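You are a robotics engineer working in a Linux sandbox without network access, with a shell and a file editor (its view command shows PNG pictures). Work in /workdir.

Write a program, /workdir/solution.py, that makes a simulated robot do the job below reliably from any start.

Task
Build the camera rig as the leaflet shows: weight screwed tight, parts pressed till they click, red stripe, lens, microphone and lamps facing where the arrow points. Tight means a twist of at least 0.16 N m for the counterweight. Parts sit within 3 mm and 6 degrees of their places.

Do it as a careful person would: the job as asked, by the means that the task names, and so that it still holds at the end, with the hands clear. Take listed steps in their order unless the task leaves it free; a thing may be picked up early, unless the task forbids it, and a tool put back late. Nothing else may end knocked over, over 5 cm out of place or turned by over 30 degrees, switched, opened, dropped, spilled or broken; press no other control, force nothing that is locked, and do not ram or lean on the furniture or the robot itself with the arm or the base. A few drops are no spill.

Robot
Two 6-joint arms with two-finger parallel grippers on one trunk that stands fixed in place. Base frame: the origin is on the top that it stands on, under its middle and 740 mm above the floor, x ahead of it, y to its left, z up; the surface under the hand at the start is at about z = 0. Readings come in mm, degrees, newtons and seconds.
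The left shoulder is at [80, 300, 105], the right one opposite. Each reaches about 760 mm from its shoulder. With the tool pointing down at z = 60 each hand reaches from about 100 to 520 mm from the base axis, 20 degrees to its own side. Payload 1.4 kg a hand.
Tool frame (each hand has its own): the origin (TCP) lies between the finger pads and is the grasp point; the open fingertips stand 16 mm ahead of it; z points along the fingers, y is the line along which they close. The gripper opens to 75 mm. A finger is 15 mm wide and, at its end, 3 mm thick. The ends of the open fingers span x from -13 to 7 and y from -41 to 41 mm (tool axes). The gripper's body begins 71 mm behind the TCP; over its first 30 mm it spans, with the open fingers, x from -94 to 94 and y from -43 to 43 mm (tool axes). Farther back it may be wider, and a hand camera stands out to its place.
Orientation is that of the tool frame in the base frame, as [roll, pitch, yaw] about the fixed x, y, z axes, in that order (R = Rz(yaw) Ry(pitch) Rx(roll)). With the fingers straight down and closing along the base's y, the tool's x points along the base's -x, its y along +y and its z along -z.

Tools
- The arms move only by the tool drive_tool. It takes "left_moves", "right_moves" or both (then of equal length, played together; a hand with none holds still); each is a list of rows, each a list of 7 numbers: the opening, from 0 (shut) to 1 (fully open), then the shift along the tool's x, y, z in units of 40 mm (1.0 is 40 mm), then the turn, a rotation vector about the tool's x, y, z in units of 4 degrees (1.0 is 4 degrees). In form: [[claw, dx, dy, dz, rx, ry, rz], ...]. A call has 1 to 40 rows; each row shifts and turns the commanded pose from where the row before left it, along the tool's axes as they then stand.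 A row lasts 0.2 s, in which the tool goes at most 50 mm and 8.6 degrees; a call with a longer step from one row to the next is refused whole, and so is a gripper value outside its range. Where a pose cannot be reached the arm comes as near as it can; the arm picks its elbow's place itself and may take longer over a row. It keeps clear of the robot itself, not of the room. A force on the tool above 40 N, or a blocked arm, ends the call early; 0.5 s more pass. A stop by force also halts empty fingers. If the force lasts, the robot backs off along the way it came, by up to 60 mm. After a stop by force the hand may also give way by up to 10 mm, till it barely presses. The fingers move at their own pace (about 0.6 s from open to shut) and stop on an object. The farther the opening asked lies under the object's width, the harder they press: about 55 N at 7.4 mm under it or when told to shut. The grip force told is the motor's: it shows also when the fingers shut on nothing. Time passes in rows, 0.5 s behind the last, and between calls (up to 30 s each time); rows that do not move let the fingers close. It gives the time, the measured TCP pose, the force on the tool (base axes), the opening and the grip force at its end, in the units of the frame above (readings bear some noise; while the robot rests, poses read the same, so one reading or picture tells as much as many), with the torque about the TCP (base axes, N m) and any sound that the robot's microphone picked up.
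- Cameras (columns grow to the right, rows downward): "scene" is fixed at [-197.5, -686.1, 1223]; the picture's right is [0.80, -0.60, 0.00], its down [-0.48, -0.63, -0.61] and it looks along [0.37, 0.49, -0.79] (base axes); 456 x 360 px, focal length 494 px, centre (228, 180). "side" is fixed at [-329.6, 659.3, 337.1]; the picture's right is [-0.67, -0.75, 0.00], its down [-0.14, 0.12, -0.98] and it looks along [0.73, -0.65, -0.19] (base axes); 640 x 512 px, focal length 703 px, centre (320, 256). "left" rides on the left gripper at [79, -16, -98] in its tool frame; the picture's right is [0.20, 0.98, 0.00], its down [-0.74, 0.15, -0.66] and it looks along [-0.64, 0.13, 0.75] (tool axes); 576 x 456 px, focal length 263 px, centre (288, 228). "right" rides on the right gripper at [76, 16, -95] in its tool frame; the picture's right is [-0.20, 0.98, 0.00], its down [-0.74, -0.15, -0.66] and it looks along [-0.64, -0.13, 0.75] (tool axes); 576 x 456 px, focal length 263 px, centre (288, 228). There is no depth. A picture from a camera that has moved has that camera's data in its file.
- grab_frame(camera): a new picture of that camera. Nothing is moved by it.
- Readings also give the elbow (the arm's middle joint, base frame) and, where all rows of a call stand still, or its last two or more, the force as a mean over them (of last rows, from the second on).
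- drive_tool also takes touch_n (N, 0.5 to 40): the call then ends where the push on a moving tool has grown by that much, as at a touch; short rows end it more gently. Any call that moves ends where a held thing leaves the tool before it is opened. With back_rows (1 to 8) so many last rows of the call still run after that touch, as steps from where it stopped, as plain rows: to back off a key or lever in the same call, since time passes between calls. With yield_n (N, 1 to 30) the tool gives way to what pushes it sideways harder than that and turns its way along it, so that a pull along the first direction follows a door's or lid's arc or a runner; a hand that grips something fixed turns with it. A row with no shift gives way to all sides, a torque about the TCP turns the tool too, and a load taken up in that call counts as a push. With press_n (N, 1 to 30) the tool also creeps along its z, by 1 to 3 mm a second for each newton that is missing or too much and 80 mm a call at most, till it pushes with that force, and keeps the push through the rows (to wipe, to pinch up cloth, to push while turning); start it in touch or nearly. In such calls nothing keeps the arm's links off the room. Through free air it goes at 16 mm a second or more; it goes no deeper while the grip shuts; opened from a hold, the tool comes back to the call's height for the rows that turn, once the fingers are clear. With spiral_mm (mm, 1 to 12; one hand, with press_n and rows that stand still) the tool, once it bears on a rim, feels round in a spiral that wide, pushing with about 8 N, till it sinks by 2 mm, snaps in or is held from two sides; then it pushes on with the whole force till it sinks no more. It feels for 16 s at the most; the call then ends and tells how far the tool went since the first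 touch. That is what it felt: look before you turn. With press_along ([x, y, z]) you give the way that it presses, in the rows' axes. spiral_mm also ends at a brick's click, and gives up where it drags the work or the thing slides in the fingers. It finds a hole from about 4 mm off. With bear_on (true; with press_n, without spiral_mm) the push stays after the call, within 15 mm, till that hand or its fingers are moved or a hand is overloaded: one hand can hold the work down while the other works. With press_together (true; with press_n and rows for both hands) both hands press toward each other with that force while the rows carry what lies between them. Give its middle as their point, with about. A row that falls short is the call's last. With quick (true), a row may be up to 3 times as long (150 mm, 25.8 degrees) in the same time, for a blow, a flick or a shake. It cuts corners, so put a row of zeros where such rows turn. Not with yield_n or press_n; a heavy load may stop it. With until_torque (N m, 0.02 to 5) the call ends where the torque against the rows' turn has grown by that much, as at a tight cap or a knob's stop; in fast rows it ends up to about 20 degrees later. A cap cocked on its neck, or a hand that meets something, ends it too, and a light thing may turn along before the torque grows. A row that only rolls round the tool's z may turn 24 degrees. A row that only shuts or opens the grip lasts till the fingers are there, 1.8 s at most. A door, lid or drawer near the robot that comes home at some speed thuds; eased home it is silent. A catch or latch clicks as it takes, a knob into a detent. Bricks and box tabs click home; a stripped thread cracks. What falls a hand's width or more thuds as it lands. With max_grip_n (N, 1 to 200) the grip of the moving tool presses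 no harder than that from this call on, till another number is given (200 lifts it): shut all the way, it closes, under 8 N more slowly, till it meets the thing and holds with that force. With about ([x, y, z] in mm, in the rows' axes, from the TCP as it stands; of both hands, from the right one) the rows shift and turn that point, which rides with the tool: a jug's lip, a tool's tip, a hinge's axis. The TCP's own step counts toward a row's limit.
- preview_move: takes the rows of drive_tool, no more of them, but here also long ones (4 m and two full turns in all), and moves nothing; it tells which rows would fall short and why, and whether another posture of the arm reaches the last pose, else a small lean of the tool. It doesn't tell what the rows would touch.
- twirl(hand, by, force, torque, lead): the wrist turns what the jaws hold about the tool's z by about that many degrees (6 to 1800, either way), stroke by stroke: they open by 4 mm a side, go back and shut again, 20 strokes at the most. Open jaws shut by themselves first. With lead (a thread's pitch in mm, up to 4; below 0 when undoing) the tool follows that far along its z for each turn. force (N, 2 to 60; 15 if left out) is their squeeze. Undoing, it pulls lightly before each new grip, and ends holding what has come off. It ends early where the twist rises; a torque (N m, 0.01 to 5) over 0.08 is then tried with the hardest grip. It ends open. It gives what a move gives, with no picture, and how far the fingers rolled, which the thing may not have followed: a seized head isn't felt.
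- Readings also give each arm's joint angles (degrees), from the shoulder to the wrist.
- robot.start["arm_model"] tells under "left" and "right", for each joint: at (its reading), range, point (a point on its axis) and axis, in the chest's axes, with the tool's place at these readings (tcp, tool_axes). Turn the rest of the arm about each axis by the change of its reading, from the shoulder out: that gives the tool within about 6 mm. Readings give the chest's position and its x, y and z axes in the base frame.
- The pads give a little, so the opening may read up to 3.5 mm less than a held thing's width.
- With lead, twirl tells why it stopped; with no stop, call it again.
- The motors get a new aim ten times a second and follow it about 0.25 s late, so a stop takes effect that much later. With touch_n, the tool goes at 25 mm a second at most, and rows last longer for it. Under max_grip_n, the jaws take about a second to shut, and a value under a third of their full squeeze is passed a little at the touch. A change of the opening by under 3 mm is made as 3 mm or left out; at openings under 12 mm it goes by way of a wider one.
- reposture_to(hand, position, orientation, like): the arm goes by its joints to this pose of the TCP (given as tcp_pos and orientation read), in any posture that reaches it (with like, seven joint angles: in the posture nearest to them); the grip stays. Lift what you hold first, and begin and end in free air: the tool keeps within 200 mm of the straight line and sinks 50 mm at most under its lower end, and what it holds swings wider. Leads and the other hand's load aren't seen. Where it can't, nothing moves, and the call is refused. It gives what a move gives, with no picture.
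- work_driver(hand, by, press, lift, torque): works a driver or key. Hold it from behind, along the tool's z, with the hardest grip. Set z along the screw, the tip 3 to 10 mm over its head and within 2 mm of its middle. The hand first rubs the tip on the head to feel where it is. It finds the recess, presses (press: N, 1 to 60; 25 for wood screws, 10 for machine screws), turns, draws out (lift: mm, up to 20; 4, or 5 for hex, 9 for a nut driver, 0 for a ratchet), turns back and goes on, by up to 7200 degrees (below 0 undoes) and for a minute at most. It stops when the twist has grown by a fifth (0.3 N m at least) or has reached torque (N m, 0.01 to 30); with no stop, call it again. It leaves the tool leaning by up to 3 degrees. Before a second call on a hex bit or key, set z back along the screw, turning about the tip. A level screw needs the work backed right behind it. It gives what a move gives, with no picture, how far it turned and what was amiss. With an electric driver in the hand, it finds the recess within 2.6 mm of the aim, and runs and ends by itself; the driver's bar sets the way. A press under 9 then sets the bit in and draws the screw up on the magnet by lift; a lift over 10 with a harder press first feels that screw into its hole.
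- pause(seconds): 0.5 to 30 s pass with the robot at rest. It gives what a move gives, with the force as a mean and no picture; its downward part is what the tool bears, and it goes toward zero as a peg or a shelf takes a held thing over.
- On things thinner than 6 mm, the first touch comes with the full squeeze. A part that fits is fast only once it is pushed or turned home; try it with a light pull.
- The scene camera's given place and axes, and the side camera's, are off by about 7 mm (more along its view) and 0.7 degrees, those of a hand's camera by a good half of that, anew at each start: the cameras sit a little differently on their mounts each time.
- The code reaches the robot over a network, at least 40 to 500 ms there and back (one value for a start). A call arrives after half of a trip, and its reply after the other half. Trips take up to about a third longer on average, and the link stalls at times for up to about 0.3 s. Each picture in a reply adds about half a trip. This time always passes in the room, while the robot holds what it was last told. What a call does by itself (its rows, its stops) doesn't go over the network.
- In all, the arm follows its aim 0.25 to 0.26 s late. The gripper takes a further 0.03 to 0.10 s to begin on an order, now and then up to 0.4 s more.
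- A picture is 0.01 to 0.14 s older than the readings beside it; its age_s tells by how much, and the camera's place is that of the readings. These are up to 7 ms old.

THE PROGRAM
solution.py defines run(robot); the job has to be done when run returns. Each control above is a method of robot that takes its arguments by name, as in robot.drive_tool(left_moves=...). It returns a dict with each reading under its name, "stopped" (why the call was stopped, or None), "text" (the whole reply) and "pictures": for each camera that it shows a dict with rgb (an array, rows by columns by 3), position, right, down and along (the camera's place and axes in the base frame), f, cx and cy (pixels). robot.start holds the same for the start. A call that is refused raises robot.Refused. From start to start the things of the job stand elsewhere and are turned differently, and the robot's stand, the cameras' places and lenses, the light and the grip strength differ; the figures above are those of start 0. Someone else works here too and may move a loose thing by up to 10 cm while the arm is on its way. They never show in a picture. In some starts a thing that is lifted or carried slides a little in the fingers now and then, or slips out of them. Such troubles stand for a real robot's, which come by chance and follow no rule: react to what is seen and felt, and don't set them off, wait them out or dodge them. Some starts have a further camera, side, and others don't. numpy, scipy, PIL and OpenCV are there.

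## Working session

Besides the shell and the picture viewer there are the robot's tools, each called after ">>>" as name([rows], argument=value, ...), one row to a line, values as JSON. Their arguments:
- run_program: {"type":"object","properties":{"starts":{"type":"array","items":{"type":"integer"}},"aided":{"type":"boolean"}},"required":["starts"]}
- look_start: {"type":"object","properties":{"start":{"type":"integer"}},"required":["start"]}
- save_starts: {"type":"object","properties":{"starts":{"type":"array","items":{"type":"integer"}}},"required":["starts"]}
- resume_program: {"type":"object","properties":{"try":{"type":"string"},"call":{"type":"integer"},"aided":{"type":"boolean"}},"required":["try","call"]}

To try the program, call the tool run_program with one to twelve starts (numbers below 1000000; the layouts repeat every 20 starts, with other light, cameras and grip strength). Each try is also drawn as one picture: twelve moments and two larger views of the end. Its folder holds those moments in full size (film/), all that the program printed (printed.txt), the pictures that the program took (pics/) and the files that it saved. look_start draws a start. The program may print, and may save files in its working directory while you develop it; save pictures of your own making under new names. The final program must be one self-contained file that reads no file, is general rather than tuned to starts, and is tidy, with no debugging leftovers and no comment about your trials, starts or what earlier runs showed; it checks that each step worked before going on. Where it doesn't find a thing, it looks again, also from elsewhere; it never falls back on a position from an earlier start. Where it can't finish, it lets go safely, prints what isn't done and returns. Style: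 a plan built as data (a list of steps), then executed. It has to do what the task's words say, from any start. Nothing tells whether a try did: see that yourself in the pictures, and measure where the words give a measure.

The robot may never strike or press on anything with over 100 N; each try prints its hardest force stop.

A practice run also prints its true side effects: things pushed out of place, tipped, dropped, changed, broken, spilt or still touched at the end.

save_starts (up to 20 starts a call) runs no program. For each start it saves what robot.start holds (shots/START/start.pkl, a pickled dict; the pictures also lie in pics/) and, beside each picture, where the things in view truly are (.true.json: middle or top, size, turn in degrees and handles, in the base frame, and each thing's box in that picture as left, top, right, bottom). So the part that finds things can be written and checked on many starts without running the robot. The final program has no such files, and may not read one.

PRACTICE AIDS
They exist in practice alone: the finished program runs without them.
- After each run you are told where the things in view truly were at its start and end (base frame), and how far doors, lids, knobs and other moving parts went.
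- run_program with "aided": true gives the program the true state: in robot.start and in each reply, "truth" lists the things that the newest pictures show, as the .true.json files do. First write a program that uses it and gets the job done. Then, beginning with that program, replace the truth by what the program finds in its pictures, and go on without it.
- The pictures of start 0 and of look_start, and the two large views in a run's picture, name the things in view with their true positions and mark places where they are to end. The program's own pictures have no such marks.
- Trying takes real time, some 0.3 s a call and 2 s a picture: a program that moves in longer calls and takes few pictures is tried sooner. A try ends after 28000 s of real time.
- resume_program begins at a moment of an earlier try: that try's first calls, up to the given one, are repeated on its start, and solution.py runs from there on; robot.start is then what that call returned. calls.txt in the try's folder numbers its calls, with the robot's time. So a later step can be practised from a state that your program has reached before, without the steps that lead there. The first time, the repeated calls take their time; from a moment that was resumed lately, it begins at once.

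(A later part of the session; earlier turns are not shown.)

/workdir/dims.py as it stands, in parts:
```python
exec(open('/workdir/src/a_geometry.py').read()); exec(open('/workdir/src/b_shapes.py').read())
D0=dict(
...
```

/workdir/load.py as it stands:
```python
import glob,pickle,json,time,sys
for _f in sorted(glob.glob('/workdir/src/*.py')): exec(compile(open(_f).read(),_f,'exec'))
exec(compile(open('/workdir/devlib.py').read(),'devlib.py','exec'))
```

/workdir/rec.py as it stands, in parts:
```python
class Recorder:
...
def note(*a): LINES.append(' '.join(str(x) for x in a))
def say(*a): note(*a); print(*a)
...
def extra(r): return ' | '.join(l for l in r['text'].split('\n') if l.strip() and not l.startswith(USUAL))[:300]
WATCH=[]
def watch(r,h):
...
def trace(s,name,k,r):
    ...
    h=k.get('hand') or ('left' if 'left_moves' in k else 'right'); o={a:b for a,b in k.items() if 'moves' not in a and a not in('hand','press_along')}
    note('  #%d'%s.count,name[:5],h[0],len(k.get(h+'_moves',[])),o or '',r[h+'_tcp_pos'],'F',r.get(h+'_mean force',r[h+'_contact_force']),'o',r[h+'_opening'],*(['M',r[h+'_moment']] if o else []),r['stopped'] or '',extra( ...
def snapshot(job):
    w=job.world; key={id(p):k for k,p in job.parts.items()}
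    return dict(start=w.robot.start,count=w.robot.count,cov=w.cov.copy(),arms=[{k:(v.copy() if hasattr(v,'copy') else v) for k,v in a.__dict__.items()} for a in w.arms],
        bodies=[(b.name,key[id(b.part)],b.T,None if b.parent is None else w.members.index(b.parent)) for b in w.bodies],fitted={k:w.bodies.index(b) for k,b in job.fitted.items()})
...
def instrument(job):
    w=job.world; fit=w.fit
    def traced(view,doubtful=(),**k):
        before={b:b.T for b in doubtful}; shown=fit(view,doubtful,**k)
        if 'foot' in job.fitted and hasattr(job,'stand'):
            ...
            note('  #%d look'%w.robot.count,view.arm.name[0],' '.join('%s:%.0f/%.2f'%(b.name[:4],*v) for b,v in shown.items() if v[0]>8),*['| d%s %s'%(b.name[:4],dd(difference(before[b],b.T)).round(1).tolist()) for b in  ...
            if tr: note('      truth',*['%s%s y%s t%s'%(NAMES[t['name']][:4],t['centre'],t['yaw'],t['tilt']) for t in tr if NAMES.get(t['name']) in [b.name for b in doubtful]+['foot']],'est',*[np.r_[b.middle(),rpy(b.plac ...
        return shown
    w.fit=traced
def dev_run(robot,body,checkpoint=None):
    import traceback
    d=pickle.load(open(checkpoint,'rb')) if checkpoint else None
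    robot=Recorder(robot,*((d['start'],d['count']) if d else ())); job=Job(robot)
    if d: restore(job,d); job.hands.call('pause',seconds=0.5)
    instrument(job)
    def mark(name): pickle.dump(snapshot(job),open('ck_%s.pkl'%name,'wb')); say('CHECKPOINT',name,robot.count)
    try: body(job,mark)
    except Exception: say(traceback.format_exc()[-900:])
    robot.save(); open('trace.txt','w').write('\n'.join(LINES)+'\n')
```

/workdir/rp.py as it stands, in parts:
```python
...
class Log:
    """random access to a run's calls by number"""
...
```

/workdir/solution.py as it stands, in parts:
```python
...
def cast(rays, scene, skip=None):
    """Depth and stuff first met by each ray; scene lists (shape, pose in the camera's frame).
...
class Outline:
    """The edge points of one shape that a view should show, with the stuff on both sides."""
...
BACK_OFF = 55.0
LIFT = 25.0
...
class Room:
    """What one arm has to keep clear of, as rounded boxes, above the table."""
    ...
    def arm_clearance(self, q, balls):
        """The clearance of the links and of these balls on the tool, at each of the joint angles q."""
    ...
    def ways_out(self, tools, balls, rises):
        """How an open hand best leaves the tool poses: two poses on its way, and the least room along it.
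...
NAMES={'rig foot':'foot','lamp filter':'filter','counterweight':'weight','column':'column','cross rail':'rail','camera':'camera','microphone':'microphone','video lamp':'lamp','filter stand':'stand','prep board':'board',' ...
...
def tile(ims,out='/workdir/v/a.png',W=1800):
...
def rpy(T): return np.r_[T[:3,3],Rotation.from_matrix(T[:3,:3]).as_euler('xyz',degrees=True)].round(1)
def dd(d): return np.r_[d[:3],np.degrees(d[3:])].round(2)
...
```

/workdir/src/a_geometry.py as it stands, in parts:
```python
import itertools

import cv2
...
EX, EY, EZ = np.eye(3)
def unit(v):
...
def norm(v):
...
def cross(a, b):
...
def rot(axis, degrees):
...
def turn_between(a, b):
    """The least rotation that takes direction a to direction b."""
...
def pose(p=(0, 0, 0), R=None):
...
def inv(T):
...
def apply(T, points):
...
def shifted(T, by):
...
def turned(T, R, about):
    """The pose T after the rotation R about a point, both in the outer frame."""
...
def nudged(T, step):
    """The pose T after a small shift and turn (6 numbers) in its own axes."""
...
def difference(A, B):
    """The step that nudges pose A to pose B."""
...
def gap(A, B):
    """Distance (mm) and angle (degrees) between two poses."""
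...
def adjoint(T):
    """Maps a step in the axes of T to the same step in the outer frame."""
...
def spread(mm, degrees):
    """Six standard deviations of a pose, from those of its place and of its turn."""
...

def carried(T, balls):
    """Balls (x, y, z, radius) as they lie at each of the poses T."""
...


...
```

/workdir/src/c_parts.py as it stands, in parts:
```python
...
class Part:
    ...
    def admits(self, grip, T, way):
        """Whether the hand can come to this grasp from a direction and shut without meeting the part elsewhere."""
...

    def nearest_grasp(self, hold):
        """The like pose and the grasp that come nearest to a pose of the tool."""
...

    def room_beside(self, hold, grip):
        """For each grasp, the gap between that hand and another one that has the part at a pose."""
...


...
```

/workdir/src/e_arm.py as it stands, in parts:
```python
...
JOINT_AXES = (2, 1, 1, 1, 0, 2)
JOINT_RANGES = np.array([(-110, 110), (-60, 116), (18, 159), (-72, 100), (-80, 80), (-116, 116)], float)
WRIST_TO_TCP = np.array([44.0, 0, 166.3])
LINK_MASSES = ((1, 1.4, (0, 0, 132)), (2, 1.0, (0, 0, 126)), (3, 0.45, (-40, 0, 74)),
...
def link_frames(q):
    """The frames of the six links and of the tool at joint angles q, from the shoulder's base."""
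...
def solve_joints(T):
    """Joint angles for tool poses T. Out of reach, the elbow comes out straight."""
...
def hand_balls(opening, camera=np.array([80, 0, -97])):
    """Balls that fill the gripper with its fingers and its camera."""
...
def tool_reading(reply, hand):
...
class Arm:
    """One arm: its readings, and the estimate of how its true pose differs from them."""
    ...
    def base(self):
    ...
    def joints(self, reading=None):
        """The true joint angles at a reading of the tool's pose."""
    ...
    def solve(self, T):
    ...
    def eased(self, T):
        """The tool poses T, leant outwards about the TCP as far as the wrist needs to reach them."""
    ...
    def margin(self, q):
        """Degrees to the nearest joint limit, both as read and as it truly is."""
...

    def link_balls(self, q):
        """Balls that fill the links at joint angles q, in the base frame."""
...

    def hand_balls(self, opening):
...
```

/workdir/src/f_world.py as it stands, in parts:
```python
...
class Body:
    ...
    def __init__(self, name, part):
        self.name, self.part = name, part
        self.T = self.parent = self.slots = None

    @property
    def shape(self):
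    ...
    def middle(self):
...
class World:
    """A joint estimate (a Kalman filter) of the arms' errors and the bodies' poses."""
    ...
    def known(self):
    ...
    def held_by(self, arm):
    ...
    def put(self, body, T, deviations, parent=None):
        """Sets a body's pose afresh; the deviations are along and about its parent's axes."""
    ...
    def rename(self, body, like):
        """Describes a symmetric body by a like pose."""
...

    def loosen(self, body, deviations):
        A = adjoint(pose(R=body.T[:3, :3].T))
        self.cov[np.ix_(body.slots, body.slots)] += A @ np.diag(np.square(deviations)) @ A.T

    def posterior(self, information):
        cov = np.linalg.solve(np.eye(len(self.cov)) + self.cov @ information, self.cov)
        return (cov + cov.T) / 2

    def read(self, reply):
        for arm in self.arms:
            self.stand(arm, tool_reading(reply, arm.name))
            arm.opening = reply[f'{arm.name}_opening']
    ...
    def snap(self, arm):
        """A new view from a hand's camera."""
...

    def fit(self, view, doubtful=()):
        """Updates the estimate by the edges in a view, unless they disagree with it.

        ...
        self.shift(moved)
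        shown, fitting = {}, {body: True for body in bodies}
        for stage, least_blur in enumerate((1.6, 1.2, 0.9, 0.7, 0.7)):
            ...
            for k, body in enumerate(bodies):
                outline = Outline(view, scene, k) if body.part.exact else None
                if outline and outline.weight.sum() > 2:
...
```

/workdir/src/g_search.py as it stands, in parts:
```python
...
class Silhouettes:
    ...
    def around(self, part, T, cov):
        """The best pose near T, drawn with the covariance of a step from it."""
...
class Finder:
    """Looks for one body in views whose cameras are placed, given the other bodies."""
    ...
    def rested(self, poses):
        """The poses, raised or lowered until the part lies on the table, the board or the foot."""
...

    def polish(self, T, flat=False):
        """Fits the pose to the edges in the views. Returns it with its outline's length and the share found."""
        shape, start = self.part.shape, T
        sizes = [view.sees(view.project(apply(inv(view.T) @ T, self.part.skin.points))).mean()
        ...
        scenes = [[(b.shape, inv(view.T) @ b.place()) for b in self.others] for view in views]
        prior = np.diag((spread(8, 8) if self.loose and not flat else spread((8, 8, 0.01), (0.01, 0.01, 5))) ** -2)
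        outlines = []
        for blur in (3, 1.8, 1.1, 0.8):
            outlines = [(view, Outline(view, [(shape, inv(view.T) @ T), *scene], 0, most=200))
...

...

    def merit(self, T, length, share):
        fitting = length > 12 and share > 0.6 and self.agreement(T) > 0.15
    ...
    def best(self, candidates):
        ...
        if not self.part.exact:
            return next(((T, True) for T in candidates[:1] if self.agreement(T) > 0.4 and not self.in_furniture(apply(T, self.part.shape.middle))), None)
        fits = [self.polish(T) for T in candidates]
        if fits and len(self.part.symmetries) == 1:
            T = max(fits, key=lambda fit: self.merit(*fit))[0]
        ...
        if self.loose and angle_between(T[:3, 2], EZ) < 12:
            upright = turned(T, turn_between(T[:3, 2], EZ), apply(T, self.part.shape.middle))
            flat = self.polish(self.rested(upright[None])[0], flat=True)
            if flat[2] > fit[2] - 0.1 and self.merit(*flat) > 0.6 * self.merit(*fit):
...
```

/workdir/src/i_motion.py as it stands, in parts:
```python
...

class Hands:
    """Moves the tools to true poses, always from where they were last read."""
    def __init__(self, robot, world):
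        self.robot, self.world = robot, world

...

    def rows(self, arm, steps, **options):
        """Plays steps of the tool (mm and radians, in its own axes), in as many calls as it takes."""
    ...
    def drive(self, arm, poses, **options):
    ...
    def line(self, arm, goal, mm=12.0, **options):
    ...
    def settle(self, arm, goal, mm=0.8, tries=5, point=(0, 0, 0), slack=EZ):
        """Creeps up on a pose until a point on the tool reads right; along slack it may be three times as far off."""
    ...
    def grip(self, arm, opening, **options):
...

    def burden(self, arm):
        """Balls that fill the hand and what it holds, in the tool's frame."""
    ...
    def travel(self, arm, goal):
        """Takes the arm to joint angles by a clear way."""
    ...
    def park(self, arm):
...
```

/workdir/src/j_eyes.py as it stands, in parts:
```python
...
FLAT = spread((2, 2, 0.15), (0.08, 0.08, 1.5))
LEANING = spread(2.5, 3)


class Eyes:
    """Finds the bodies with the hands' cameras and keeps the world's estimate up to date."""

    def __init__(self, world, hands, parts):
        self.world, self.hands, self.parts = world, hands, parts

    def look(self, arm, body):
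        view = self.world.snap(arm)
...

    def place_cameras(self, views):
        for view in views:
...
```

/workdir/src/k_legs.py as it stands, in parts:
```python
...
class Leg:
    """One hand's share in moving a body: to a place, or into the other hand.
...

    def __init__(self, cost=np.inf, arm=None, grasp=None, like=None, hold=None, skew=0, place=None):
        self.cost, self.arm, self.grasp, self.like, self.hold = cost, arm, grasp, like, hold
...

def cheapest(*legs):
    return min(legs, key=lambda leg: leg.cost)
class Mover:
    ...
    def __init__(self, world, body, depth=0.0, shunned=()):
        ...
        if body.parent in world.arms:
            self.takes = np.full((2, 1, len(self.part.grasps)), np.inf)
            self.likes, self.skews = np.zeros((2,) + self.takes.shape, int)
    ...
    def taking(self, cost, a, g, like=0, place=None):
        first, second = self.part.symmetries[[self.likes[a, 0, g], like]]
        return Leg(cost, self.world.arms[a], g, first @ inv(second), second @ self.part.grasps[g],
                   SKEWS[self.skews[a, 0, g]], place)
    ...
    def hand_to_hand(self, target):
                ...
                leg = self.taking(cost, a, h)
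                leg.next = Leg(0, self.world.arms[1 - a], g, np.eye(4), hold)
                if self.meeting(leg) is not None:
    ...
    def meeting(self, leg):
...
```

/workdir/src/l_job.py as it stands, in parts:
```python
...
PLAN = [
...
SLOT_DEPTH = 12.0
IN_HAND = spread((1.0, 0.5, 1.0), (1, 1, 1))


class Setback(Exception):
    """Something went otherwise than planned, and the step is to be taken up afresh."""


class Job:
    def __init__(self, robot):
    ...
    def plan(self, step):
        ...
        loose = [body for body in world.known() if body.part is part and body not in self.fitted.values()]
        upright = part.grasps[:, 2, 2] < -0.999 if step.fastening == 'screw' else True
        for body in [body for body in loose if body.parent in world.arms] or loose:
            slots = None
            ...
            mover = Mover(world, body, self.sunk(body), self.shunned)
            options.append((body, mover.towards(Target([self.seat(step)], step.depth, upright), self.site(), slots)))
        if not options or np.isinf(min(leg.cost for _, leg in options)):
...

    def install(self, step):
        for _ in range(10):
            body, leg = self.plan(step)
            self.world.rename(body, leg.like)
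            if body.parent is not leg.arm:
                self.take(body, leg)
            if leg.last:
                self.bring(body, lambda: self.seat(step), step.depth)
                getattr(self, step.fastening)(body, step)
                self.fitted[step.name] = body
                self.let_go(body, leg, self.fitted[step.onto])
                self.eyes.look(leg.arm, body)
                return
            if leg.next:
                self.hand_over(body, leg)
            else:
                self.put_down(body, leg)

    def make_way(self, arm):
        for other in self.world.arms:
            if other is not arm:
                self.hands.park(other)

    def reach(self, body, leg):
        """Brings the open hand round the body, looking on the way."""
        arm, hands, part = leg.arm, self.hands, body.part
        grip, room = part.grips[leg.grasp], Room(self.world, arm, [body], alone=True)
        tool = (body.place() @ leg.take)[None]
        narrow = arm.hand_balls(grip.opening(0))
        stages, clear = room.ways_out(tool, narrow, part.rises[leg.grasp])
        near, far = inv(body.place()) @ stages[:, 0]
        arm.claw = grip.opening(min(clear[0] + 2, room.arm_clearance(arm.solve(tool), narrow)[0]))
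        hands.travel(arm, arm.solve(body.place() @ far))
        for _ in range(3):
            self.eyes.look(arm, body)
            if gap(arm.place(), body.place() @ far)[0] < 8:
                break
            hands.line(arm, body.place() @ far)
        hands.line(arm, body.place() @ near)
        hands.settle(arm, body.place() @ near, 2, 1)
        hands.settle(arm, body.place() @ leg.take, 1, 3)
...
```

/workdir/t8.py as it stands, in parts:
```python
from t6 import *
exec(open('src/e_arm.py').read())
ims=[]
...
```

```bash
cd /workdir && cat > t22.py <<'E'
from rp import *
L=Log('012_start1'); w=World(type('R',(),{'start':L.start})); a=w.arms[0]; B=a.given_base
groups=[]; tips=[]
for lo,hi in ((44,47),(49,63),(69,84)):
    C=tool_reading(L[lo][2],'left'); rows=[]
    for n in range(lo,hi+1):
        _,k,r=L[n]; T=tool_reading(r,'left')
        if n>lo:
            for row in k['left_moves']: C=nudged(C,np.r_[np.array(row[1:4])*40,np.radians(np.array(row[4:])*4)])
        f=np.array(r['left_mean force']); q=solve_joints(inv(B)@T); F=B@link_frames(q); tip=apply(T,(2,0,14))
        tau=np.array([(cross(tip-F[j,:3,3],f)/1000)@F[j,:3,ax] for j,ax in enumerate(JOINT_AXES)])
        dq=solve_joints(inv(B)@C)-q; rows.append(np.r_[dq,tau])
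        print(n,(C[:3,3]-T[:3,3]).round(1),tip.round(1),np.round(f,0),r['left_moment'],dq.round(1),tau.round(1),q.round(1))
    rows=np.array(rows); groups.append(rows-rows.mean(0))
D=np.concatenate(groups)
for j in range(6):
    x,y=D[:,j],D[:,6+j]
    print(j,'K Nm/rad %.1f'%(-57.3*(x@y)/(x@x)),'rev %.1f'%(-57.3*(y@y)/(x@y)))
E
python t22.py
```

```text
44 [0. 0. 0.] [373.  193.7   4.9] [0. 0. 7.] [-0.08, 0.04, 0.0] [0. 0. 0. 0. 0. 0.] [ 0.1 -2.1 -2.  -0.5 -0.1  0. ] [-18.7   3.8 113.2  37.4   0.7   2.5]
45 [ 0.1 -0.7 -2.2] [372.9 194.4   4.1] [-3.  1. 15.] [-0.03, -0.03, 0.01] [-0.1  0.3  0.2 -0.5 -0.  -0. ] [ 0.1 -4.1 -2.9 -0.1 -0.   0. ] [-18.6   3.9 113.3  37.2   0.7   2.5]
46 [ 0.9 -0.1 -3.6] [372.1 193.8   2.5] [-7.  3. 22.] [-0.11, -0.13, -0.07] [ 0.   0.5  0.4 -1.  -0.  -0.1] [ 0.2 -6.2 -3.9  0.3 -0.1  0. ] [-18.8   4.  113.6  36.9   0.7   2.6]
47 [ 1.3 -0.8 -4.6] [371.6 194.5   0.5] [-8.  3. 28.] [-0.11, -0.18, -0.03] [-0.1  0.6  0.6 -1.5 -0.  -0.1] [ 0.1 -7.7 -4.9  0.3 -0.  -0. ] [-18.7   4.2 113.8  36.7   0.7   2.5]
49 [0. 0. 0.] [373.3 195.1   3.3] [-7.  2. 21.] [-0.05, -0.15, -0.01] [0. 0. 0. 0. 0. 0.] [ 0.1 -5.7 -3.4  0.3 -0.   0. ] [-18.6   3.6 113.9  36.5   0.5   2.7]
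50 [1.  0.3 0.1] [372.2 194.8   0.2] [-7.  3. 24.] [-0.08, -0.15, 0.0] [ 0.1 -0.   0.1 -0.4  0.   0. ] [ 0.2 -6.6 -4.2  0.2 -0.1  0. ] [-18.7   4.  114.2  36.1   0.5   2.7]
51 [ 8.1 -1.  -0. ] [372.8 196.2   0.3] [-14.   4.  31.] [-0.11, -0.35, 0.01] [ 0.1  0.3  0.2 -2.3 -0.2  0.4] [-0.3 -8.1 -3.5  1.7  0.2 -0.1] [-18.3   5.2 112.4  38.2   0.9   2.7]
52 [15.1 -1.2 -0.3] [373.4 196.3   0.5] [-15.   4.  33.] [-0.06, -0.31, 0.04] [ 0.1  0.7  0.2 -4.1 -0.7  0.8] [-0.4 -8.7 -3.6  2.1  0.3 -0.1] [-17.8   6.5 110.6  40.2   1.7   2.8]
53 [ 0.9  0.2 -0.1] [372.3 194.8   0.4] [-7.  3. 25.] [-0.14, -0.14, -0.03] [-0.1 -0.1  0.3 -0.6 -0.4 -0. ] [ 0.2 -6.8 -4.4  0.2 -0.1  0. ] [-18.5   4.1 114.   36.3   0.9   2.7]
54 [-7.   0.9 -1.9] [372.6 194.2   2.3] [-4.  3. 21.] [-0.11, -0.15, -0.06] [-0.1 -0.2  0.3  1.4  0.3 -0.3] [ 0.6 -5.9 -4.3 -0.3 -0.4  0.1] [-19.1   2.6 115.8  34.2   0.    2.5]
55 [-14.5   1.   -2.6] [372.5 194.1   3.1] [ 0.  3. 14.] [0.0, -0.11, 0.02] [-0.1 -0.6  0.3  3.2  1.  -0.6] [ 0.8 -4.4 -4.1 -1.  -0.5  0.1] [-19.5   1.3 117.4  32.3  -0.9   2.3]
56 [ 0.6 -0.4 -0.3] [372.7 195.5   0.6] [-10.   3.  23.] [-0.08, -0.24, 0.05] [ 0.1  0.   0.1 -0.3  0.2  0.2] [-0.  -6.1 -3.   0.9 -0.  -0. ] [-18.7   3.9 114.2  36.    0.3   2.5]
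57 [-0.1  6.  -0.8] [373.4 196.7   1.2] [-6. -0. 23.] [-0.03, -0.15, 0.02] [ 0.2 -0.1  0.2  0.2 -1.2  1. ] [-0.7 -6.4 -4.4 -0.1  0.5 -0.1] [-17.4   3.6 114.7  35.5   2.4   3. ]
58 [-0.3 12.9  0. ] [373.5 197.3   0.4] [-7. -2. 22.] [-0.01, -0.17, 0.08] [ 0.2 -0.5  0.3  0.8 -3.5  1.6] [-1.4 -6.2 -4.2 -0.1  1.  -0.3] [-15.8   3.5 115.1  34.9   5.3   3.8]
59 [0.8 0.3 0. ] [372.4 194.7   0.3] [-10.   5.  24.] [-0.18, -0.28, -0.06] [-0.1 -0.   0.1 -0.3 -0.4 -0.1] [ 0.4 -6.2 -2.9  1.1 -0.2  0. ] [-18.5   4.  114.2  36.    0.9   2.8]
60 [ 1.2 -6.7 -0. ] [372.1 194.2   0.3] [-9.  6. 25.] [-0.21, -0.22, -0.08] [-0.2  0.3 -0.2 -0.6  1.4 -0.9] [ 1.  -6.5 -3.2  1.  -0.7  0.2] [-19.9   4.2 113.9  36.4  -1.5   2.3]
61 [  0.8 -13.9  -0.6] [372.5 193.9   0.9] [-9.  8. 24.] [-0.16, -0.24, -0.08] [-0.4  0.2  0.1 -1.7  3.1 -1.6] [ 1.5 -6.3 -2.7  1.3 -1.1  0.3] [-21.1   4.9 112.9  37.5  -3.8   1.7]
62 [-0.1 -0.7 -0.7] [373.4 195.9   1. ] [-7.  2. 22.] [0.0, -0.16, 0.05] [ 0.  -0.   0.3 -0.4  0.3  0.3] [-0.2 -6.2 -4.   0.2  0.1 -0. ] [-18.6   4.  114.   36.1   0.2   2.4]
63 [-1.2 -0.4  4.6] [374.6 195.5   4.7] [-2. -0.  3.] [0.05, -0.03, 0.03] [-0.  -0.6 -0.5  1.3  0.3  0.2] [-0.2 -0.8 -0.4  0.1  0.1 -0. ] [-18.6   3.6 113.6  36.7   0.2   2.5]
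69 [0. 0. 0.] [367.5 187.7  10.2] [0. 0. 3.] [0.08, -0.05, 0.0] [0. 0. 0. 0. 0. 0.] [ 0.  -1.  -0.9 -0.1  0.2  0. ] [-11.5  16.   96.2  66.2  29.2  78.3]
70 [ 0.5  0.7 -2.3] [367.  186.9   9.6] [ 0.  1. 10.] [0.06, -0.06, -0.03] [-0.1  0.2  0.2 -0.5 -0.4  0. ] [ 0.4 -3.1 -2.3  0.   0.3 -0. ] [-11.4  16.   96.4  66.   29.6  78.2]
71 [ 0.7  0.8 -4.8] [366.8 186.7   9.1] [-1.  3. 17.] [0.0, -0.13, -0.03] [-0.3  0.4  0.5 -1.  -0.9  0.1] [ 0.8 -4.9 -3.4  0.3  0.4 -0.1] [-11.2  16.1  96.5  65.9  30.1  78.2]
72 [ 1.   0.9 -7.2] [366.5 186.6   8.5] [ 0.  4. 22.] [0.06, -0.21, -0.05] [-0.3  0.7  0.6 -1.4 -0.9  0.3] [ 1.3 -6.7 -4.9  0.2  0.4 -0.1] [-11.2  16.   96.8  65.6  30.2  78. ]
73 [ 1.9  1.2 -7.7] [365.6 186.3   6. ] [-0.  6. 25.] [-0.05, -0.28, -0.1] [-0.2  0.8  0.6 -1.5 -1.   0.5] [ 1.9 -7.5 -5.2  0.5  0.2 -0.1] [-11.3  16.2  97.2  65.1  30.2  77.8]
74 [ 3.9  0.6 -8.5] [363.5 186.9   3.8] [-2.  6. 28.] [0.03, -0.36, -0.09] [-0.3  0.9  0.7 -2.2 -1.   0.4] [ 1.6 -8.2 -5.3  0.9  0.5 -0.2] [-11.2  16.4  97.5  65.1  30.2  77.9]
75 [  4.2   0.9 -11.1] [363.1 186.5   3.4] [-2.  8. 36.] [0.03, -0.45, -0.16] [-0.3  1.1  1.  -2.8 -1.2  0.7] [  2.2 -10.5  -7.    1.    0.6  -0.2] [-11.2  16.4  97.6  65.   30.4  77.6]
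76 [ 11.3   0.4 -11.6] [363.7 187.    4. ] [-5.  8. 35.] [-0.04, -0.54, -0.13] [-0.4  1.2  0.8 -4.2 -1.7  1. ] [ 1.9 -9.8 -5.3  2.1  0.6 -0.4] [-10.8  18.   95.6  67.2  30.9  77.6]
77 [ 18.3   0.5 -12. ] [364.3 186.9   4.4] [-6.  7. 35.] [0.0, -0.46, -0.09] [-0.4  1.2  0.6 -5.5 -2.   1.5] [ 1.6 -9.9 -5.1  2.4  0.8 -0.5] [-10.6  19.5  93.5  69.3  31.2  77.4]
78 [  4.2   0.8 -11. ] [363.1 186.6   3.4] [-1. 10. 38.] [-0.1, -0.52, -0.06] [-0.5  1.   1.1 -2.8 -1.4  1.1] [  3.1 -11.1  -7.5   0.9   0.2  -0.2] [-11.1  16.6  97.4  65.1  30.6  77.1]
79 [ -3.    0.9 -10.3] [362.7 186.5   2.6] [ 0. 10. 36.] [-0.09, -0.48, -0.04] [-0.4  0.9  1.2 -1.3 -0.9  0.9] [  3.1 -10.7  -7.7   0.5   0.1  -0.1] [-11.4  15.1  99.5  62.8  30.1  77. ]
80 [-10.1   1.  -10.2] [362.2 186.5   2.5] [ 1.  8. 32.] [-0.02, -0.42, -0.07] [-0.5  1.2  1.   0.6 -0.5  0.5] [ 2.5 -9.6 -7.5 -0.1  0.2 -0. ] [-11.7  13.3 101.8  60.3  29.6  77.1]
81 [  4.1   0.9 -11.1] [363.3 186.5   3.4] [-5.  8. 34.] [-0.05, -0.5, -0.07] [-0.3  1.3  0.8 -2.5 -1.2  1. ] [ 1.7 -9.6 -5.4  1.8  0.7 -0.4] [-11.2  16.3  97.7  64.7  30.4  77.3]
82 [  3.7   7.4 -10.8] [363.7 187.6   3.3] [-1.  4. 30.] [-0.06, -0.38, -0.01] [-0.2  1.1  0.6 -1.7 -3.1  1.3] [ 1.2 -8.8 -6.1  0.7  1.1 -0.2] [-9.9 16.4 98.  64.7 32.3 78.6]
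83 [  2.4  14.7 -11.8] [365.  187.8   4.6] [-3.  1. 25.] [-0.02, -0.26, -0.03] [-0.1  0.9  0.6 -1.1 -5.3  1.2] [-0.1 -7.3 -4.7  0.9  1.6 -0.2] [-8.7 16.6 98.1 64.8 34.6 80.2]
84 [  4.2   0.7 -10.9] [363.2 186.6   3.3] [-2. 11. 35.] [-0.12, -0.54, -0.1] [-0.6  1.2  0.7 -2.5 -1.7  0.6] [  3.  -10.2  -6.6   1.1   0.1  -0.2] [-10.9  16.4  97.8  64.8  30.9  77.7]
0 K Nm/rad 266.5 rev 342.2
1 K Nm/rad 336.9 rev 437.6
2 K Nm/rad 303.8 rev 355.5
3 K Nm/rad 26.2 rev 30.6
4 K Nm/rad 18.0 rev 21.7
5 K Nm/rad 10.6 rev 15.0
```

```bash
cd /workdir && cp -r src src_v1 && python - <<'E'
def sub(path, a, b, new):
    s=open(path).read(); i=s.index(a); j=s.index(b,i) if b else len(s)
    open(path,'w').write(s[:i]+new+s[j:])
def rep(path, old, new):
    s=open(path).read(); assert old in s,(path,old); open(path,'w').write(s.replace(old,new))

rep('src/a_geometry.py','import itertools\n','import copy\nimport itertools\n')
rep('src/a_geometry.py','def carried(','''def freedom(T, frame, deviations):
    """The covariance of a step of the pose T, from deviations along and about the axes of another frame."""
    A = adjoint(inv(T) @ frame)
    return A @ np.diag(np.square(deviations)) @ A.T


def carried(''')

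sub('src/c_parts.py','    def nearest_grasp(','    def room_beside(','''    def with_grasp(self, hold, grip):
        """This part with one more grasp, listed last."""
        part = copy.copy(self)
        part.grips, part.grasps = self.grips + [grip], np.r_[self.grasps, [hold]]
        part.rises, part.costs = np.r_[self.rises, self.admits(grip, hold, EZ)], np.r_[self.costs, 0]
        return part

''')

rep('src/e_arm.py','WRIST_TO_TCP =','JOINT_STIFFNESS = np.array([300, 380, 330, 29, 20, 12], float)\nWRIST_TO_TCP =')
rep('src/e_arm.py','    def link_balls(','''    def lead(self, force, point):
        """The pose to aim at, so that the soft joints put a force (N) on a point that does not give way."""
        q = solve_joints(inv(self.given_base) @ self.reading)
        frames = self.base @ link_frames(self.joints())
        torques = [cross(point - frames[j, :3, 3], force) @ frames[j, :3, axis] / 1000 for j, axis in enumerate(JOINT_AXES)]
        return self.given_base @ link_frames(q + np.degrees(torques / JOINT_STIFFNESS))[6]

    def link_balls(''')
rep('src/e_arm.py','        self.slots = None\n','        self.slots = self.grip = None\n')

sub('src/f_world.py','    def loosen(','    def posterior(','''    def loosen(self, body, deviations):
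        """Allows for a body having moved; in a hand it turns about the pads."""
        frame = pose() if body.parent in self.arms else pose(body.T[:3, 3])
        self.cov[np.ix_(body.slots, body.slots)] += freedom(body.T, frame, deviations)

    def unsettle(self, arm, deviations):
        """Allows for an arm being bent by more than the model tells."""
        rest = arm.slots[Arm.REST]
        self.cov[rest, rest] += np.square(deviations)

''')
rep('src/f_world.py','def fit(self, view, doubtful=()):','def fit(self, view, doubtful=(), ignored=()):')
rep('src/f_world.py','{body: True for body in bodies}','{body: body not in ignored for body in bodies}')
rep('src/f_world.py','outline = Outline(view, scene, k) if body.part.exact else None','outline = Outline(view, scene, k) if body.part.exact and body not in ignored else None')

sub('src/g_search.py','    def polish(','        shape, start','''    def polish(self, T, cov):
        """Fits the pose to the edges in the views. Returns it with its outline's length and the share found."""
''')
rep('src/g_search.py',"        prior = np.diag((spread(8, 8) if self.loose and not flat else spread((8, 8, 0.01), (0.01, 0.01, 5))) ** -2)\n        outlines = []\n","        prior, outlines = np.linalg.inv(cov), []\n")
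rep('src/g_search.py',"        fits = [self.polish(T) for T in candidates]\n","""        upright = np.diag(spread((8, 8, 0.01), (0.01, 0.01, 5)) ** 2)
        cov = np.diag(spread(8, 8) ** 2) if self.loose else upright
        fits = [self.polish(T, cov) for T in candidates]
""")
rep('src/g_search.py',"self.part.shape.middle)))\n        fit = max","self.part.shape.middle), cov))\n        fit = max")
rep('src/g_search.py',"""            upright = turned(T, turn_between(T[:3, 2], EZ), apply(T, self.part.shape.middle))
            flat = self.polish(self.rested(upright[None])[0], flat=True)""","""            level = turned(T, turn_between(T[:3, 2], EZ), apply(T, self.part.shape.middle))
            flat = self.polish(self.rested(level[None])[0], upright)""")
rep('src/g_search.py',"    def merit(",'''    def denies(self, T):
        """Whether the views would show the body at this pose, and do not."""
        score, most = [self.silhouettes.score(self.part, T[None], perfect)[0] for perfect in (False, True)]
        return most > 0.2 * self.part.skin.areas.sum(1).mean() and score < 0.1 * most

    def near(self, T, cov):
        """The pose that suits the views best, of T and of those that it may have moved to."""
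        guesses = [T] + [self.silhouettes.around(self.part, T, scale ** 2 * cov) for scale in (0.4, 1)]
        fits = [self.polish(guess, 0.1 * cov) for guess in guesses]
        scores = self.silhouettes.score(self.part, np.array([fit[0] for fit in fits]))
        most = self.silhouettes.score(self.part, T[None], perfect=True)[0] + 0.2 * self.part.skin.areas.sum(1).mean()
        return fits[np.argmax(np.array([fit[2] for fit in fits]) + scores / most + [0.06, 0, 0])][0]

    def merit(''')

# legs
sub('src/k_legs.py','    def __init__(self, cost=np.inf','def cheapest','''    def __init__(self, cost=np.inf, arm=None, part=None, grasp=None, like=None, hold=None, skew=0, place=None):
        self.cost, self.arm, self.like, self.hold, self.place = cost, arm, like, hold, place
        self.last, self.next = False, None
        if part:
            self.grip, self.rises, self.take = part.grips[grasp], part.rises[grasp], hold @ pose(R=rot(EX, skew))


''')
sub('src/k_legs.py',"            self.takes = np.full((2, 1","        else:",'''            self.part = self.part.with_grasp(inv(body.T), body.parent.grip)
            self.takes = np.full((2, 1, len(self.part.grasps)), np.inf)
            self.likes, self.skews = np.zeros((2,) + self.takes.shape, int)
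            self.takes[world.arms.index(body.parent), 0, -1] = 0
''')
rep('src/k_legs.py',"Leg(cost, self.world.arms[a], g, first","Leg(cost, self.world.arms[a], self.part, g, first")
rep('src/k_legs.py',"Leg(0, self.world.arms[1 - a], g, np.eye(4), hold)","Leg(0, self.world.arms[1 - a], part, g, np.eye(4), hold)")

# hands
rep('src/i_motion.py',"class Hands:",'''class Setback(Exception):
    """Something went otherwise than planned, and the step is to be taken up afresh."""


class Hands:''')
sub('src/i_motion.py',"        self.robot, self.world = robot, world","    def rows(",'''        self.robot, self.world, self.heard = robot, world, ''

    def call(self, control, **arguments):
        reply = getattr(self.robot, control)(**arguments)
        self.world.read(reply)
        self.heard += str(reply.get('heard', ''))
        for arm in self.world.arms:
            held = self.world.held_by(arm)
            if held and arm.claw == 0 and arm.opening < min(0.4 * arm.grip.width, 3):
                held.T = held.parent = None
                raise Setback(f'the {held.name} slipped out of the fingers')
        return reply

''')
rep('src/i_motion.py',"    def burden(",'''    def force(self, arm, reply):
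        return np.array(reply.get(f'{arm.name}_mean force', reply[f'{arm.name}_contact_force']))

    def push(self, arm, point, newtons, enough):
        """Pushes straight down on a point, harder and harder until enough() or the given force, and eases off."""
        start, still = arm.place(), np.zeros(6)
        step, count = difference(arm.reading, arm.lead(-5 * EZ, point)), 0
        idle = self.force(arm, self.rows(arm, [still] * 2))[2]
        while count < newtons / 3 and not enough():
            reply = self.rows(arm, [step / 2, step / 2, still, still])
            count = 0 if reply['stopped'] else count + 1
            strayed = norm((apply(arm.place() @ inv(start), point) - point)[:2]) > 6
            if reply['stopped'] or strayed or self.force(arm, reply)[2] - idle > newtons:
                break
        self.rows(arm, [-step] * count + [still])

    def burden(''')

sub('src/j_eyes.py',"    def look(","    def place_cameras(",'''    def view(self, arm, ignored=()):
        """A new view, with its camera placed by all that it shows but the ignored bodies."""
        world = self.world
        view = world.snap(arm)
        for _ in range(2):
            shown = world.fit(view, [body for body in world.known() if body.name == 'foot'], ignored)
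            if sum(length * (share - 0.7) for length, share in shown.values()) >= 0:
                break
            world.unsettle(arm, spread(3, 1.2))
        return view

    def follow(self, body, views, deviations):
        """Brings a body's pose up to date, in case it has slid in the fingers or been shifted. False if it is gone."""
        T, held = body.place(), body.parent in self.world.arms
        finder = Finder(self.world, views, body)
        found = finder.near(T, freedom(T, body.parent.place() if held else pose(body.middle()), deviations))
        if np.linalg.norm(apply(found, body.part.balls[:, :3]) - apply(T, body.part.balls[:, :3]), axis=1).max() > 2.5:
            self.world.put(body, body.T @ inv(T) @ found, IN_HAND if held else np.minimum(deviations, LEANING), body.parent)
        return not finder.denies(found)

    def check(self, arms, bodies):
        """Looks with these arms at bodies that may have moved. Those that are gone are marked as lost."""
        world = self.world
        views = [self.view(arm, [body for body in bodies if body.parent in world.arms]) for arm in arms]
        for body in bodies:
            if not self.follow(body, views, SLID if body.parent in world.arms else SHIFTED) and body.parent is None:
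                self.lost.append(body)
                raise Setback(f'the {body.name} is not where it was')
        for view in views:
            world.fit(view)

    def viewpoint(self, arm, points, across):
        """Joint angles from which a camera sees the points well, and from the side of another line of sight."""
        world, chance, count = self.world, np.random.default_rng(0), 20000
        cameras = np.tile(np.eye(4), (count, 1, 1))
        cameras[:, :3, :3] = Rotation.from_quat(chance.normal(size=(count, 4))).as_matrix()
        ways, distances = cameras[:, :3, :3] @ SIGHT, chance.uniform(150, 330, count)
        cameras[:, :3, 3] = points.mean(0) - distances[:, None] * ways
        q = arm.solve(cameras @ inv(arm.mount))
        costs = distances / 150 - 1.5 * ways[:, 2] + 1.5 * np.abs(ways @ unit(across * (1, 1, 0)))
        index = np.flatnonzero((arm.margin(q) > 5) & (ways[:, 2] < -0.1) & (ways[:, 2] > -0.85))
        index = index[Room(world, arm).arm_clearance(q[index], self.hands.burden(arm)) > 20]
        index = index[np.argsort(costs[index])[:120]]
        balls = np.concatenate([other.balls() for other in world.arms if other is not arm])
        scene = [(body.shape, body.place()) for body in world.known()]
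        for k in index:
            eye = cameras[k, :3, 3]
            along = unit(points - eye) @ (balls[:, :3] - eye).T
            hidden = (((balls[:, :3] - eye) ** 2).sum(1) - along ** 2 < (balls[:, 3] + 8) ** 2).any(1)
            depth = cast(points - eye, [(shape, shifted(T, -eye)) for shape, T in scene])[0]
            costs[k] += 6 * (hidden | (depth < 0.85)).mean()
        return q[index[np.argsort(costs[index])]]

    def join(self, worker, points):
        """Brings the other arm's camera to watch these points. Returns the arms that now see them."""
        helper = next(arm for arm in self.world.arms if arm is not worker)
        helper.claw = 0
        for q in self.viewpoint(helper, points, points.mean(0) - (worker.place() @ worker.mount)[:3, 3])[:9:3]:
            try:
                self.hands.travel(helper, q)
            except Failure:
                continue
            return [worker, helper]
        return [worker]

''')
rep('src/j_eyes.py',"LEANING = spread(2.5, 3)\n","""LEANING = spread(2.5, 3)
IN_HAND = spread((1.5, 0.6, 1.5), (1, 2, 1))
SLID = spread((10, 0.5, 14), (0.7, 12, 0.7))
SHIFTED = spread((10, 10, 0.5), (0.5, 0.5, 10))
# A line of sight, in a hand camera's frame, that is clear of the fingers.
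SIGHT = unit((0, -0.42, 1))
""")
rep('src/j_eyes.py',"        self.world, self.hands, self.parts = world, hands, parts\n","        self.world, self.hands, self.parts, self.lost = world, hands, parts, []\n")

sub('src/l_job.py',"IN_HAND = spread","class Job:","\n\n")
sub('src/l_job.py',"        upright = part.grasps","        for body in [body","")
rep('src/l_job.py',"step.depth, upright)","step.depth)")
sub('src/l_job.py',"    def install(",None,'''    def install(self, step):
        for _ in range(10):
            body, leg = self.plan(step)
            self.world.rename(body, leg.like)
            if body.parent is not leg.arm:
                self.take(body, leg)
            elif leg.last:
                getattr(self, step.fastening)(body, leg, step)
                self.fitted[step.name] = body
                return
            elif leg.next:
                self.hand_over(body, leg)
            else:
                self.put_down(body, leg)

    def make_way(self, arm):
        for other in self.world.arms:
            if other is not arm:
                self.hands.park(other)

    def way_out(self, body, leg, tool):
        """How wide the fingers can open at a pose of the tool, and two poses on their way out from there."""
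        room, narrow = Room(self.world, leg.arm, [body], alone=True), leg.arm.hand_balls(leg.grip.opening(0))
        stages, clear = room.ways_out(tool[None], narrow, leg.rises)
        return leg.grip.opening(min(clear[0] + 2, room.arm_clearance(leg.arm.solve(tool[None]), narrow)[0])), stages[:, 0]

    def reach(self, body, leg):
        """Brings the open hand round the body, looking on the way."""
        arm, hands = leg.arm, self.hands
        arm.claw, stages = self.way_out(body, leg, body.place() @ leg.take)
        near, far = inv(body.place()) @ stages
        hands.travel(arm, arm.solve(body.place() @ far))
        for _ in range(3):
            self.eyes.check([arm], [body])
            if gap(arm.place(), body.place() @ far)[0] < 8:
                break
            hands.line(arm, body.place() @ far)
        hands.line(arm, body.place() @ near)
        hands.settle(arm, body.place() @ near, 2, 1)
        hands.settle(arm, body.place() @ leg.take, 1.2, 3)

    def pinch(self, body, leg):
        """Shuts the fingers on the body, which then lies square between them."""
        arm, arm.grip = leg.arm, leg.grip
        self.hands.grip(arm, 0)
        if not max(leg.grip.width - 5, 1) < arm.opening < leg.grip.width + 3:
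            raise Setback(f'the fingers shut to {arm.opening:.1f} mm on the {body.name}')
        T, point, axis = inv(arm.place()) @ body.place(), leg.hold[:3, 3], leg.hold[:3, 1]
        T = turned(T, turn_between(T[:3, :3] @ axis, EY), apply(T, point))
        self.world.put(body, shifted(T, -apply(T, point)[1] * EY), IN_HAND, arm)

    def take(self, body, leg):
        arm, depth = leg.arm, self.sunk(body)
        self.make_way(arm)
        self.reach(body, leg)
        self.pinch(body, leg)
        start = arm.place()
        if depth:
            self.hands.line(arm, shifted(start, (depth + 2) * EZ), 4)
        self.hands.line(arm, arm.eased(shifted(start, (depth + LIFT) * EZ)), 8)
        self.eyes.check([arm], [body])

    def height(self, body, goal):
        return (inv(goal()) @ body.place())[2, 3]

    def bring(self, body, goal, depth, base):
        """Carries the held body to just above its goal and lines it up by sight. Returns the arms that watch."""
        arm, hands = body.parent, self.hands

        def above(height):
            return shifted(goal(), height * goal()[:3, 2]) @ inv(body.T)

        self.make_way(arm)
        hands.travel(arm, arm.solve(arm.eased(above(depth + LIFT))))
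        points = body.part.skin.points[::3]
        arms = self.eyes.join(arm, apply(goal(), points[points[:, 2] < 45] * (0.5, 1, 1) + (0, 0, depth)))
        self.eyes.check(arms, [base, body])
        for _ in range(3):
            hands.settle(arm, above(depth + 4), 1.5, 3, body.T[:3, 3])
            self.eyes.check(arms, [body])
            if gap(arm.place(), above(depth + 4))[0] < 3:
                break
        hands.settle(arm, above(depth + 2), 0.7, 6, body.T[:3, 3])
        return arms

    def lower(self, body, goal, to, newtons=6):
        """Lowers the held body until it is at that height above its goal or bears on something."""
        arm = body.parent
        self.hands.line(arm, shifted(arm.place(), (to - self.height(body, goal)) * goal()[:3, 2]), 1.3, touch_n=newtons)
        return self.height(body, goal)

    def enter(self, body, goal, depth):
        """Gets the held body onto its peg or into its slot."""
        arm = body.parent
        if self.lower(body, goal, max(depth - 9, 0)) > depth - 3.5:
            along = [float(v) for v in arm.place()[:3, :3].T @ -EZ]
            self.hands.rows(arm, np.zeros((6, 6)), press_n=8, press_along=along, spiral_mm=4)
        return self.lower(body, goal, -2)

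    def put_down(self, body, leg):
        arm, depth = leg.arm, SLOT_DEPTH if body.name == 'filter' else 0
        self.make_way(arm)
        self.hands.travel(arm, arm.solve(arm.eased(shifted(leg.place, (depth + LIFT) * EZ) @ inv(body.T))))
        self.eyes.check([arm], [body])
        self.hands.settle(arm, shifted(leg.place, (depth + 4) * EZ) @ inv(body.T), 1.5, 3, body.T[:3, 3])
        self.lower(body, lambda: leg.place, -3)
        self.let_go(body, leg, leg.place, None)
        self.eyes.check([arm], [body])

    def hand_over(self, body, leg):
        giver, taker = leg.arm, leg.next.arm
        place = Mover(self.world, body).meeting(leg)
        self.hands.travel(giver, giver.solve(place @ leg.hold))
        self.reach(body, leg.next)
        self.pinch(body, leg.next)
        self.hands.grip(giver, leg.grip.opening(6))
        self.hands.line(giver, giver.place() @ pose(-BACK_OFF * EZ))
        self.hands.park(giver)

    def let_go(self, body, leg, T, base):
        """Opens the fingers and backs away from a body that now stands on its own, at T in the frame of its base."""
        opening, stages = self.way_out(body, leg, leg.arm.place())
        self.world.put(body, T, spread(0.4, 0.8) if base else FLAT, base)
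        self.hands.grip(leg.arm, opening)
        self.hands.line(leg.arm, stages[0], 7)
        self.hands.line(leg.arm, stages[1])

    def screw(self, body, leg, step):
        foot = self.fitted['foot']
        arms = self.bring(body, lambda: self.seat(step), step.depth, foot)
        self.enter(body, lambda: self.seat(step), step.depth)
        self.let_go(body, leg, shifted(step.seat, 6 * EZ), foot)

    def press(self, body, leg, step):
        hands, foot = self.hands, self.fitted['foot']
        arms = self.bring(body, lambda: self.seat(step), step.depth, foot)
        hands.heard = ''
        self.enter(body, lambda: self.seat(step), step.depth)
        hands.push(leg.arm, self.seat(step)[:3, 3], 28, lambda: 'snap' in hands.heard)
        self.world.loosen(foot, FLAT / 2)
        self.let_go(body, leg, step.seat, self.fitted[step.onto])
        self.eyes.check(arms, [foot])

    slide = press
''')
rep('rec.py',"def traced(view,doubtful=(),**k):\n        before={b:b.T for b in doubtful}; shown=fit(view,doubtful,**k)","def traced(view,hinted=(),ignored=()):\n        doubtful=[b for b in w.known() if b.parent in w.arms and b not in ignored]; before={b:b.T for b in doubtful}; shown=fit(view,hinted,ignored)")
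sub('rec.py',"            if tr: note(","        return shown","")
rep('rec.py',"    w.fit=traced\n","""    w.fit=traced
    check=job.eyes.check
    def traced_check(arms,bodies,**k):
        before={b:b.T for b in bodies}
        try: return check(arms,bodies,**k)
        finally:
            tr=w.robot.log[-1][2].get('truth') or []
            for b in bodies:
                c=[t for t in tr if NAMES.get(t['name'])==b.name]; t=min(c,key=lambda t:norm(b.middle()-t['centre'])) if c else None
                note('     CHECK',b.name,'moved',dd(difference(before[b],b.T)).round(1).tolist(),'est',np.r_[b.middle(),rpy(b.place())[3:]].round(1).tolist(),*(['true',t['centre'],'y',t['yaw'],'t',t['tilt']] if t else []))
    job.eyes.check=traced_check
    enter=job.enter
    def traced_enter(body,goal,depth):
        note('     ENTER from',dd(difference(goal(),body.place())).round(1).tolist()); h=enter(body,goal,depth); note('     ENTERED',dd(difference(goal(),body.place())).round(1).tolist()); return h
    job.enter=traced_enter
""")
rep('rec.py',"arms=[{k:(v.copy() if hasattr(v,'copy') else v) for k,v in a.__dict__.items()} for a in w.arms]","arms=[{k:(v.copy() if hasattr(v,'copy') else v) for k,v in a.__dict__.items() if k!='grip'} for a in w.arms]")
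rep('rec.py',"extra(r),watch(r,h))","extra(r),watch(r,h))")
rep('rec.py',"r['stopped'] or '',extra(r)","extra(r).replace('; the commanded pose is now the measured one','').replace('stopped in row','STOP')")
E
cat > x4.py <<'E'
def strokes(job, body):
    w, hands = job.world, job.hands
    grasp = np.argmin(body.part.grasps[:, 2, 2] + 0.01*body.part.costs); hold = body.part.grasps[grasp]
    turns = np.array([pose(R=rot(EZ, -yaw)) @ hold for yaw in range(0, 720, 5)])
    best = None
    for arm in w.arms:
        T = arm.eased(body.place() @ turns); q = arm.solve(T)
        ok = (arm.margin(q) > 2) & (T[:,2,2] < -0.998) & (Room(w, arm, [body], alone=True).arm_clearance(q, arm.hand_balls(60)) > 2)
        labels, n = ndimage.label(ok)
        for k in range(n):
            idx = np.flatnonzero(labels == k + 1)
            if best is None or len(idx) > len(best[1]): best = arm, idx
    arm, idx = best; say(arm.name, len(idx)*5)
    job.make_way(arm)
    leg = Leg(0, arm, body.part, grasp, np.eye(4), turns[idx[0]])
    job.reach(body, leg)
    P = body.place(); torque=0.25
    for stroke in range(14):
        hands.grip(arm, 0)
        r = hands.drive(arm, arm.eased(P @ turns[idx]), until_torque=torque)
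        at = np.argmin([gap(arm.place(), T)[1] for T in P @ turns[idx]])
        P = shifted(P, -at*5/360*1.25*EZ)
        say('stroke', stroke, torque, at*5, r['stopped'], r[arm.name+'_moment'], watch(r, arm.name))
        hands.grip(arm, 60)
        if r['stopped']: torque+=0.25
        if torque>0.8: break
        hands.drive(arm, arm.eased(P @ turns[idx[at::-1]]))
        hands.settle(arm, arm.eased(P @ turns[idx[0]]), 1.5, 2)
    hands.line(arm, shifted(arm.place(), 50*EZ))
    body.T = pose((0, 62, 17))
def body(job,mark):
    WATCH[:]=['weight','foot']
    job.install(PLAN[0]); strokes(job, job.fitted['counterweight']); job.eyes.check(job.world.arms[:1],[job.fitted['foot']]); mark('1')
    for i,step in list(enumerate(PLAN))[1:4]:
        WATCH[:]=[step.kind,'foot']
        say('STEP',step.name); job.install(step); mark(str(i+1))
def run(robot): dev_run(robot,body,'/workdir/runs/008_start1/ck_0.pkl')
E
bash build.sh x4.py; python -c "
exec(open('solution.py').read())"
```

```text
(no output)
```

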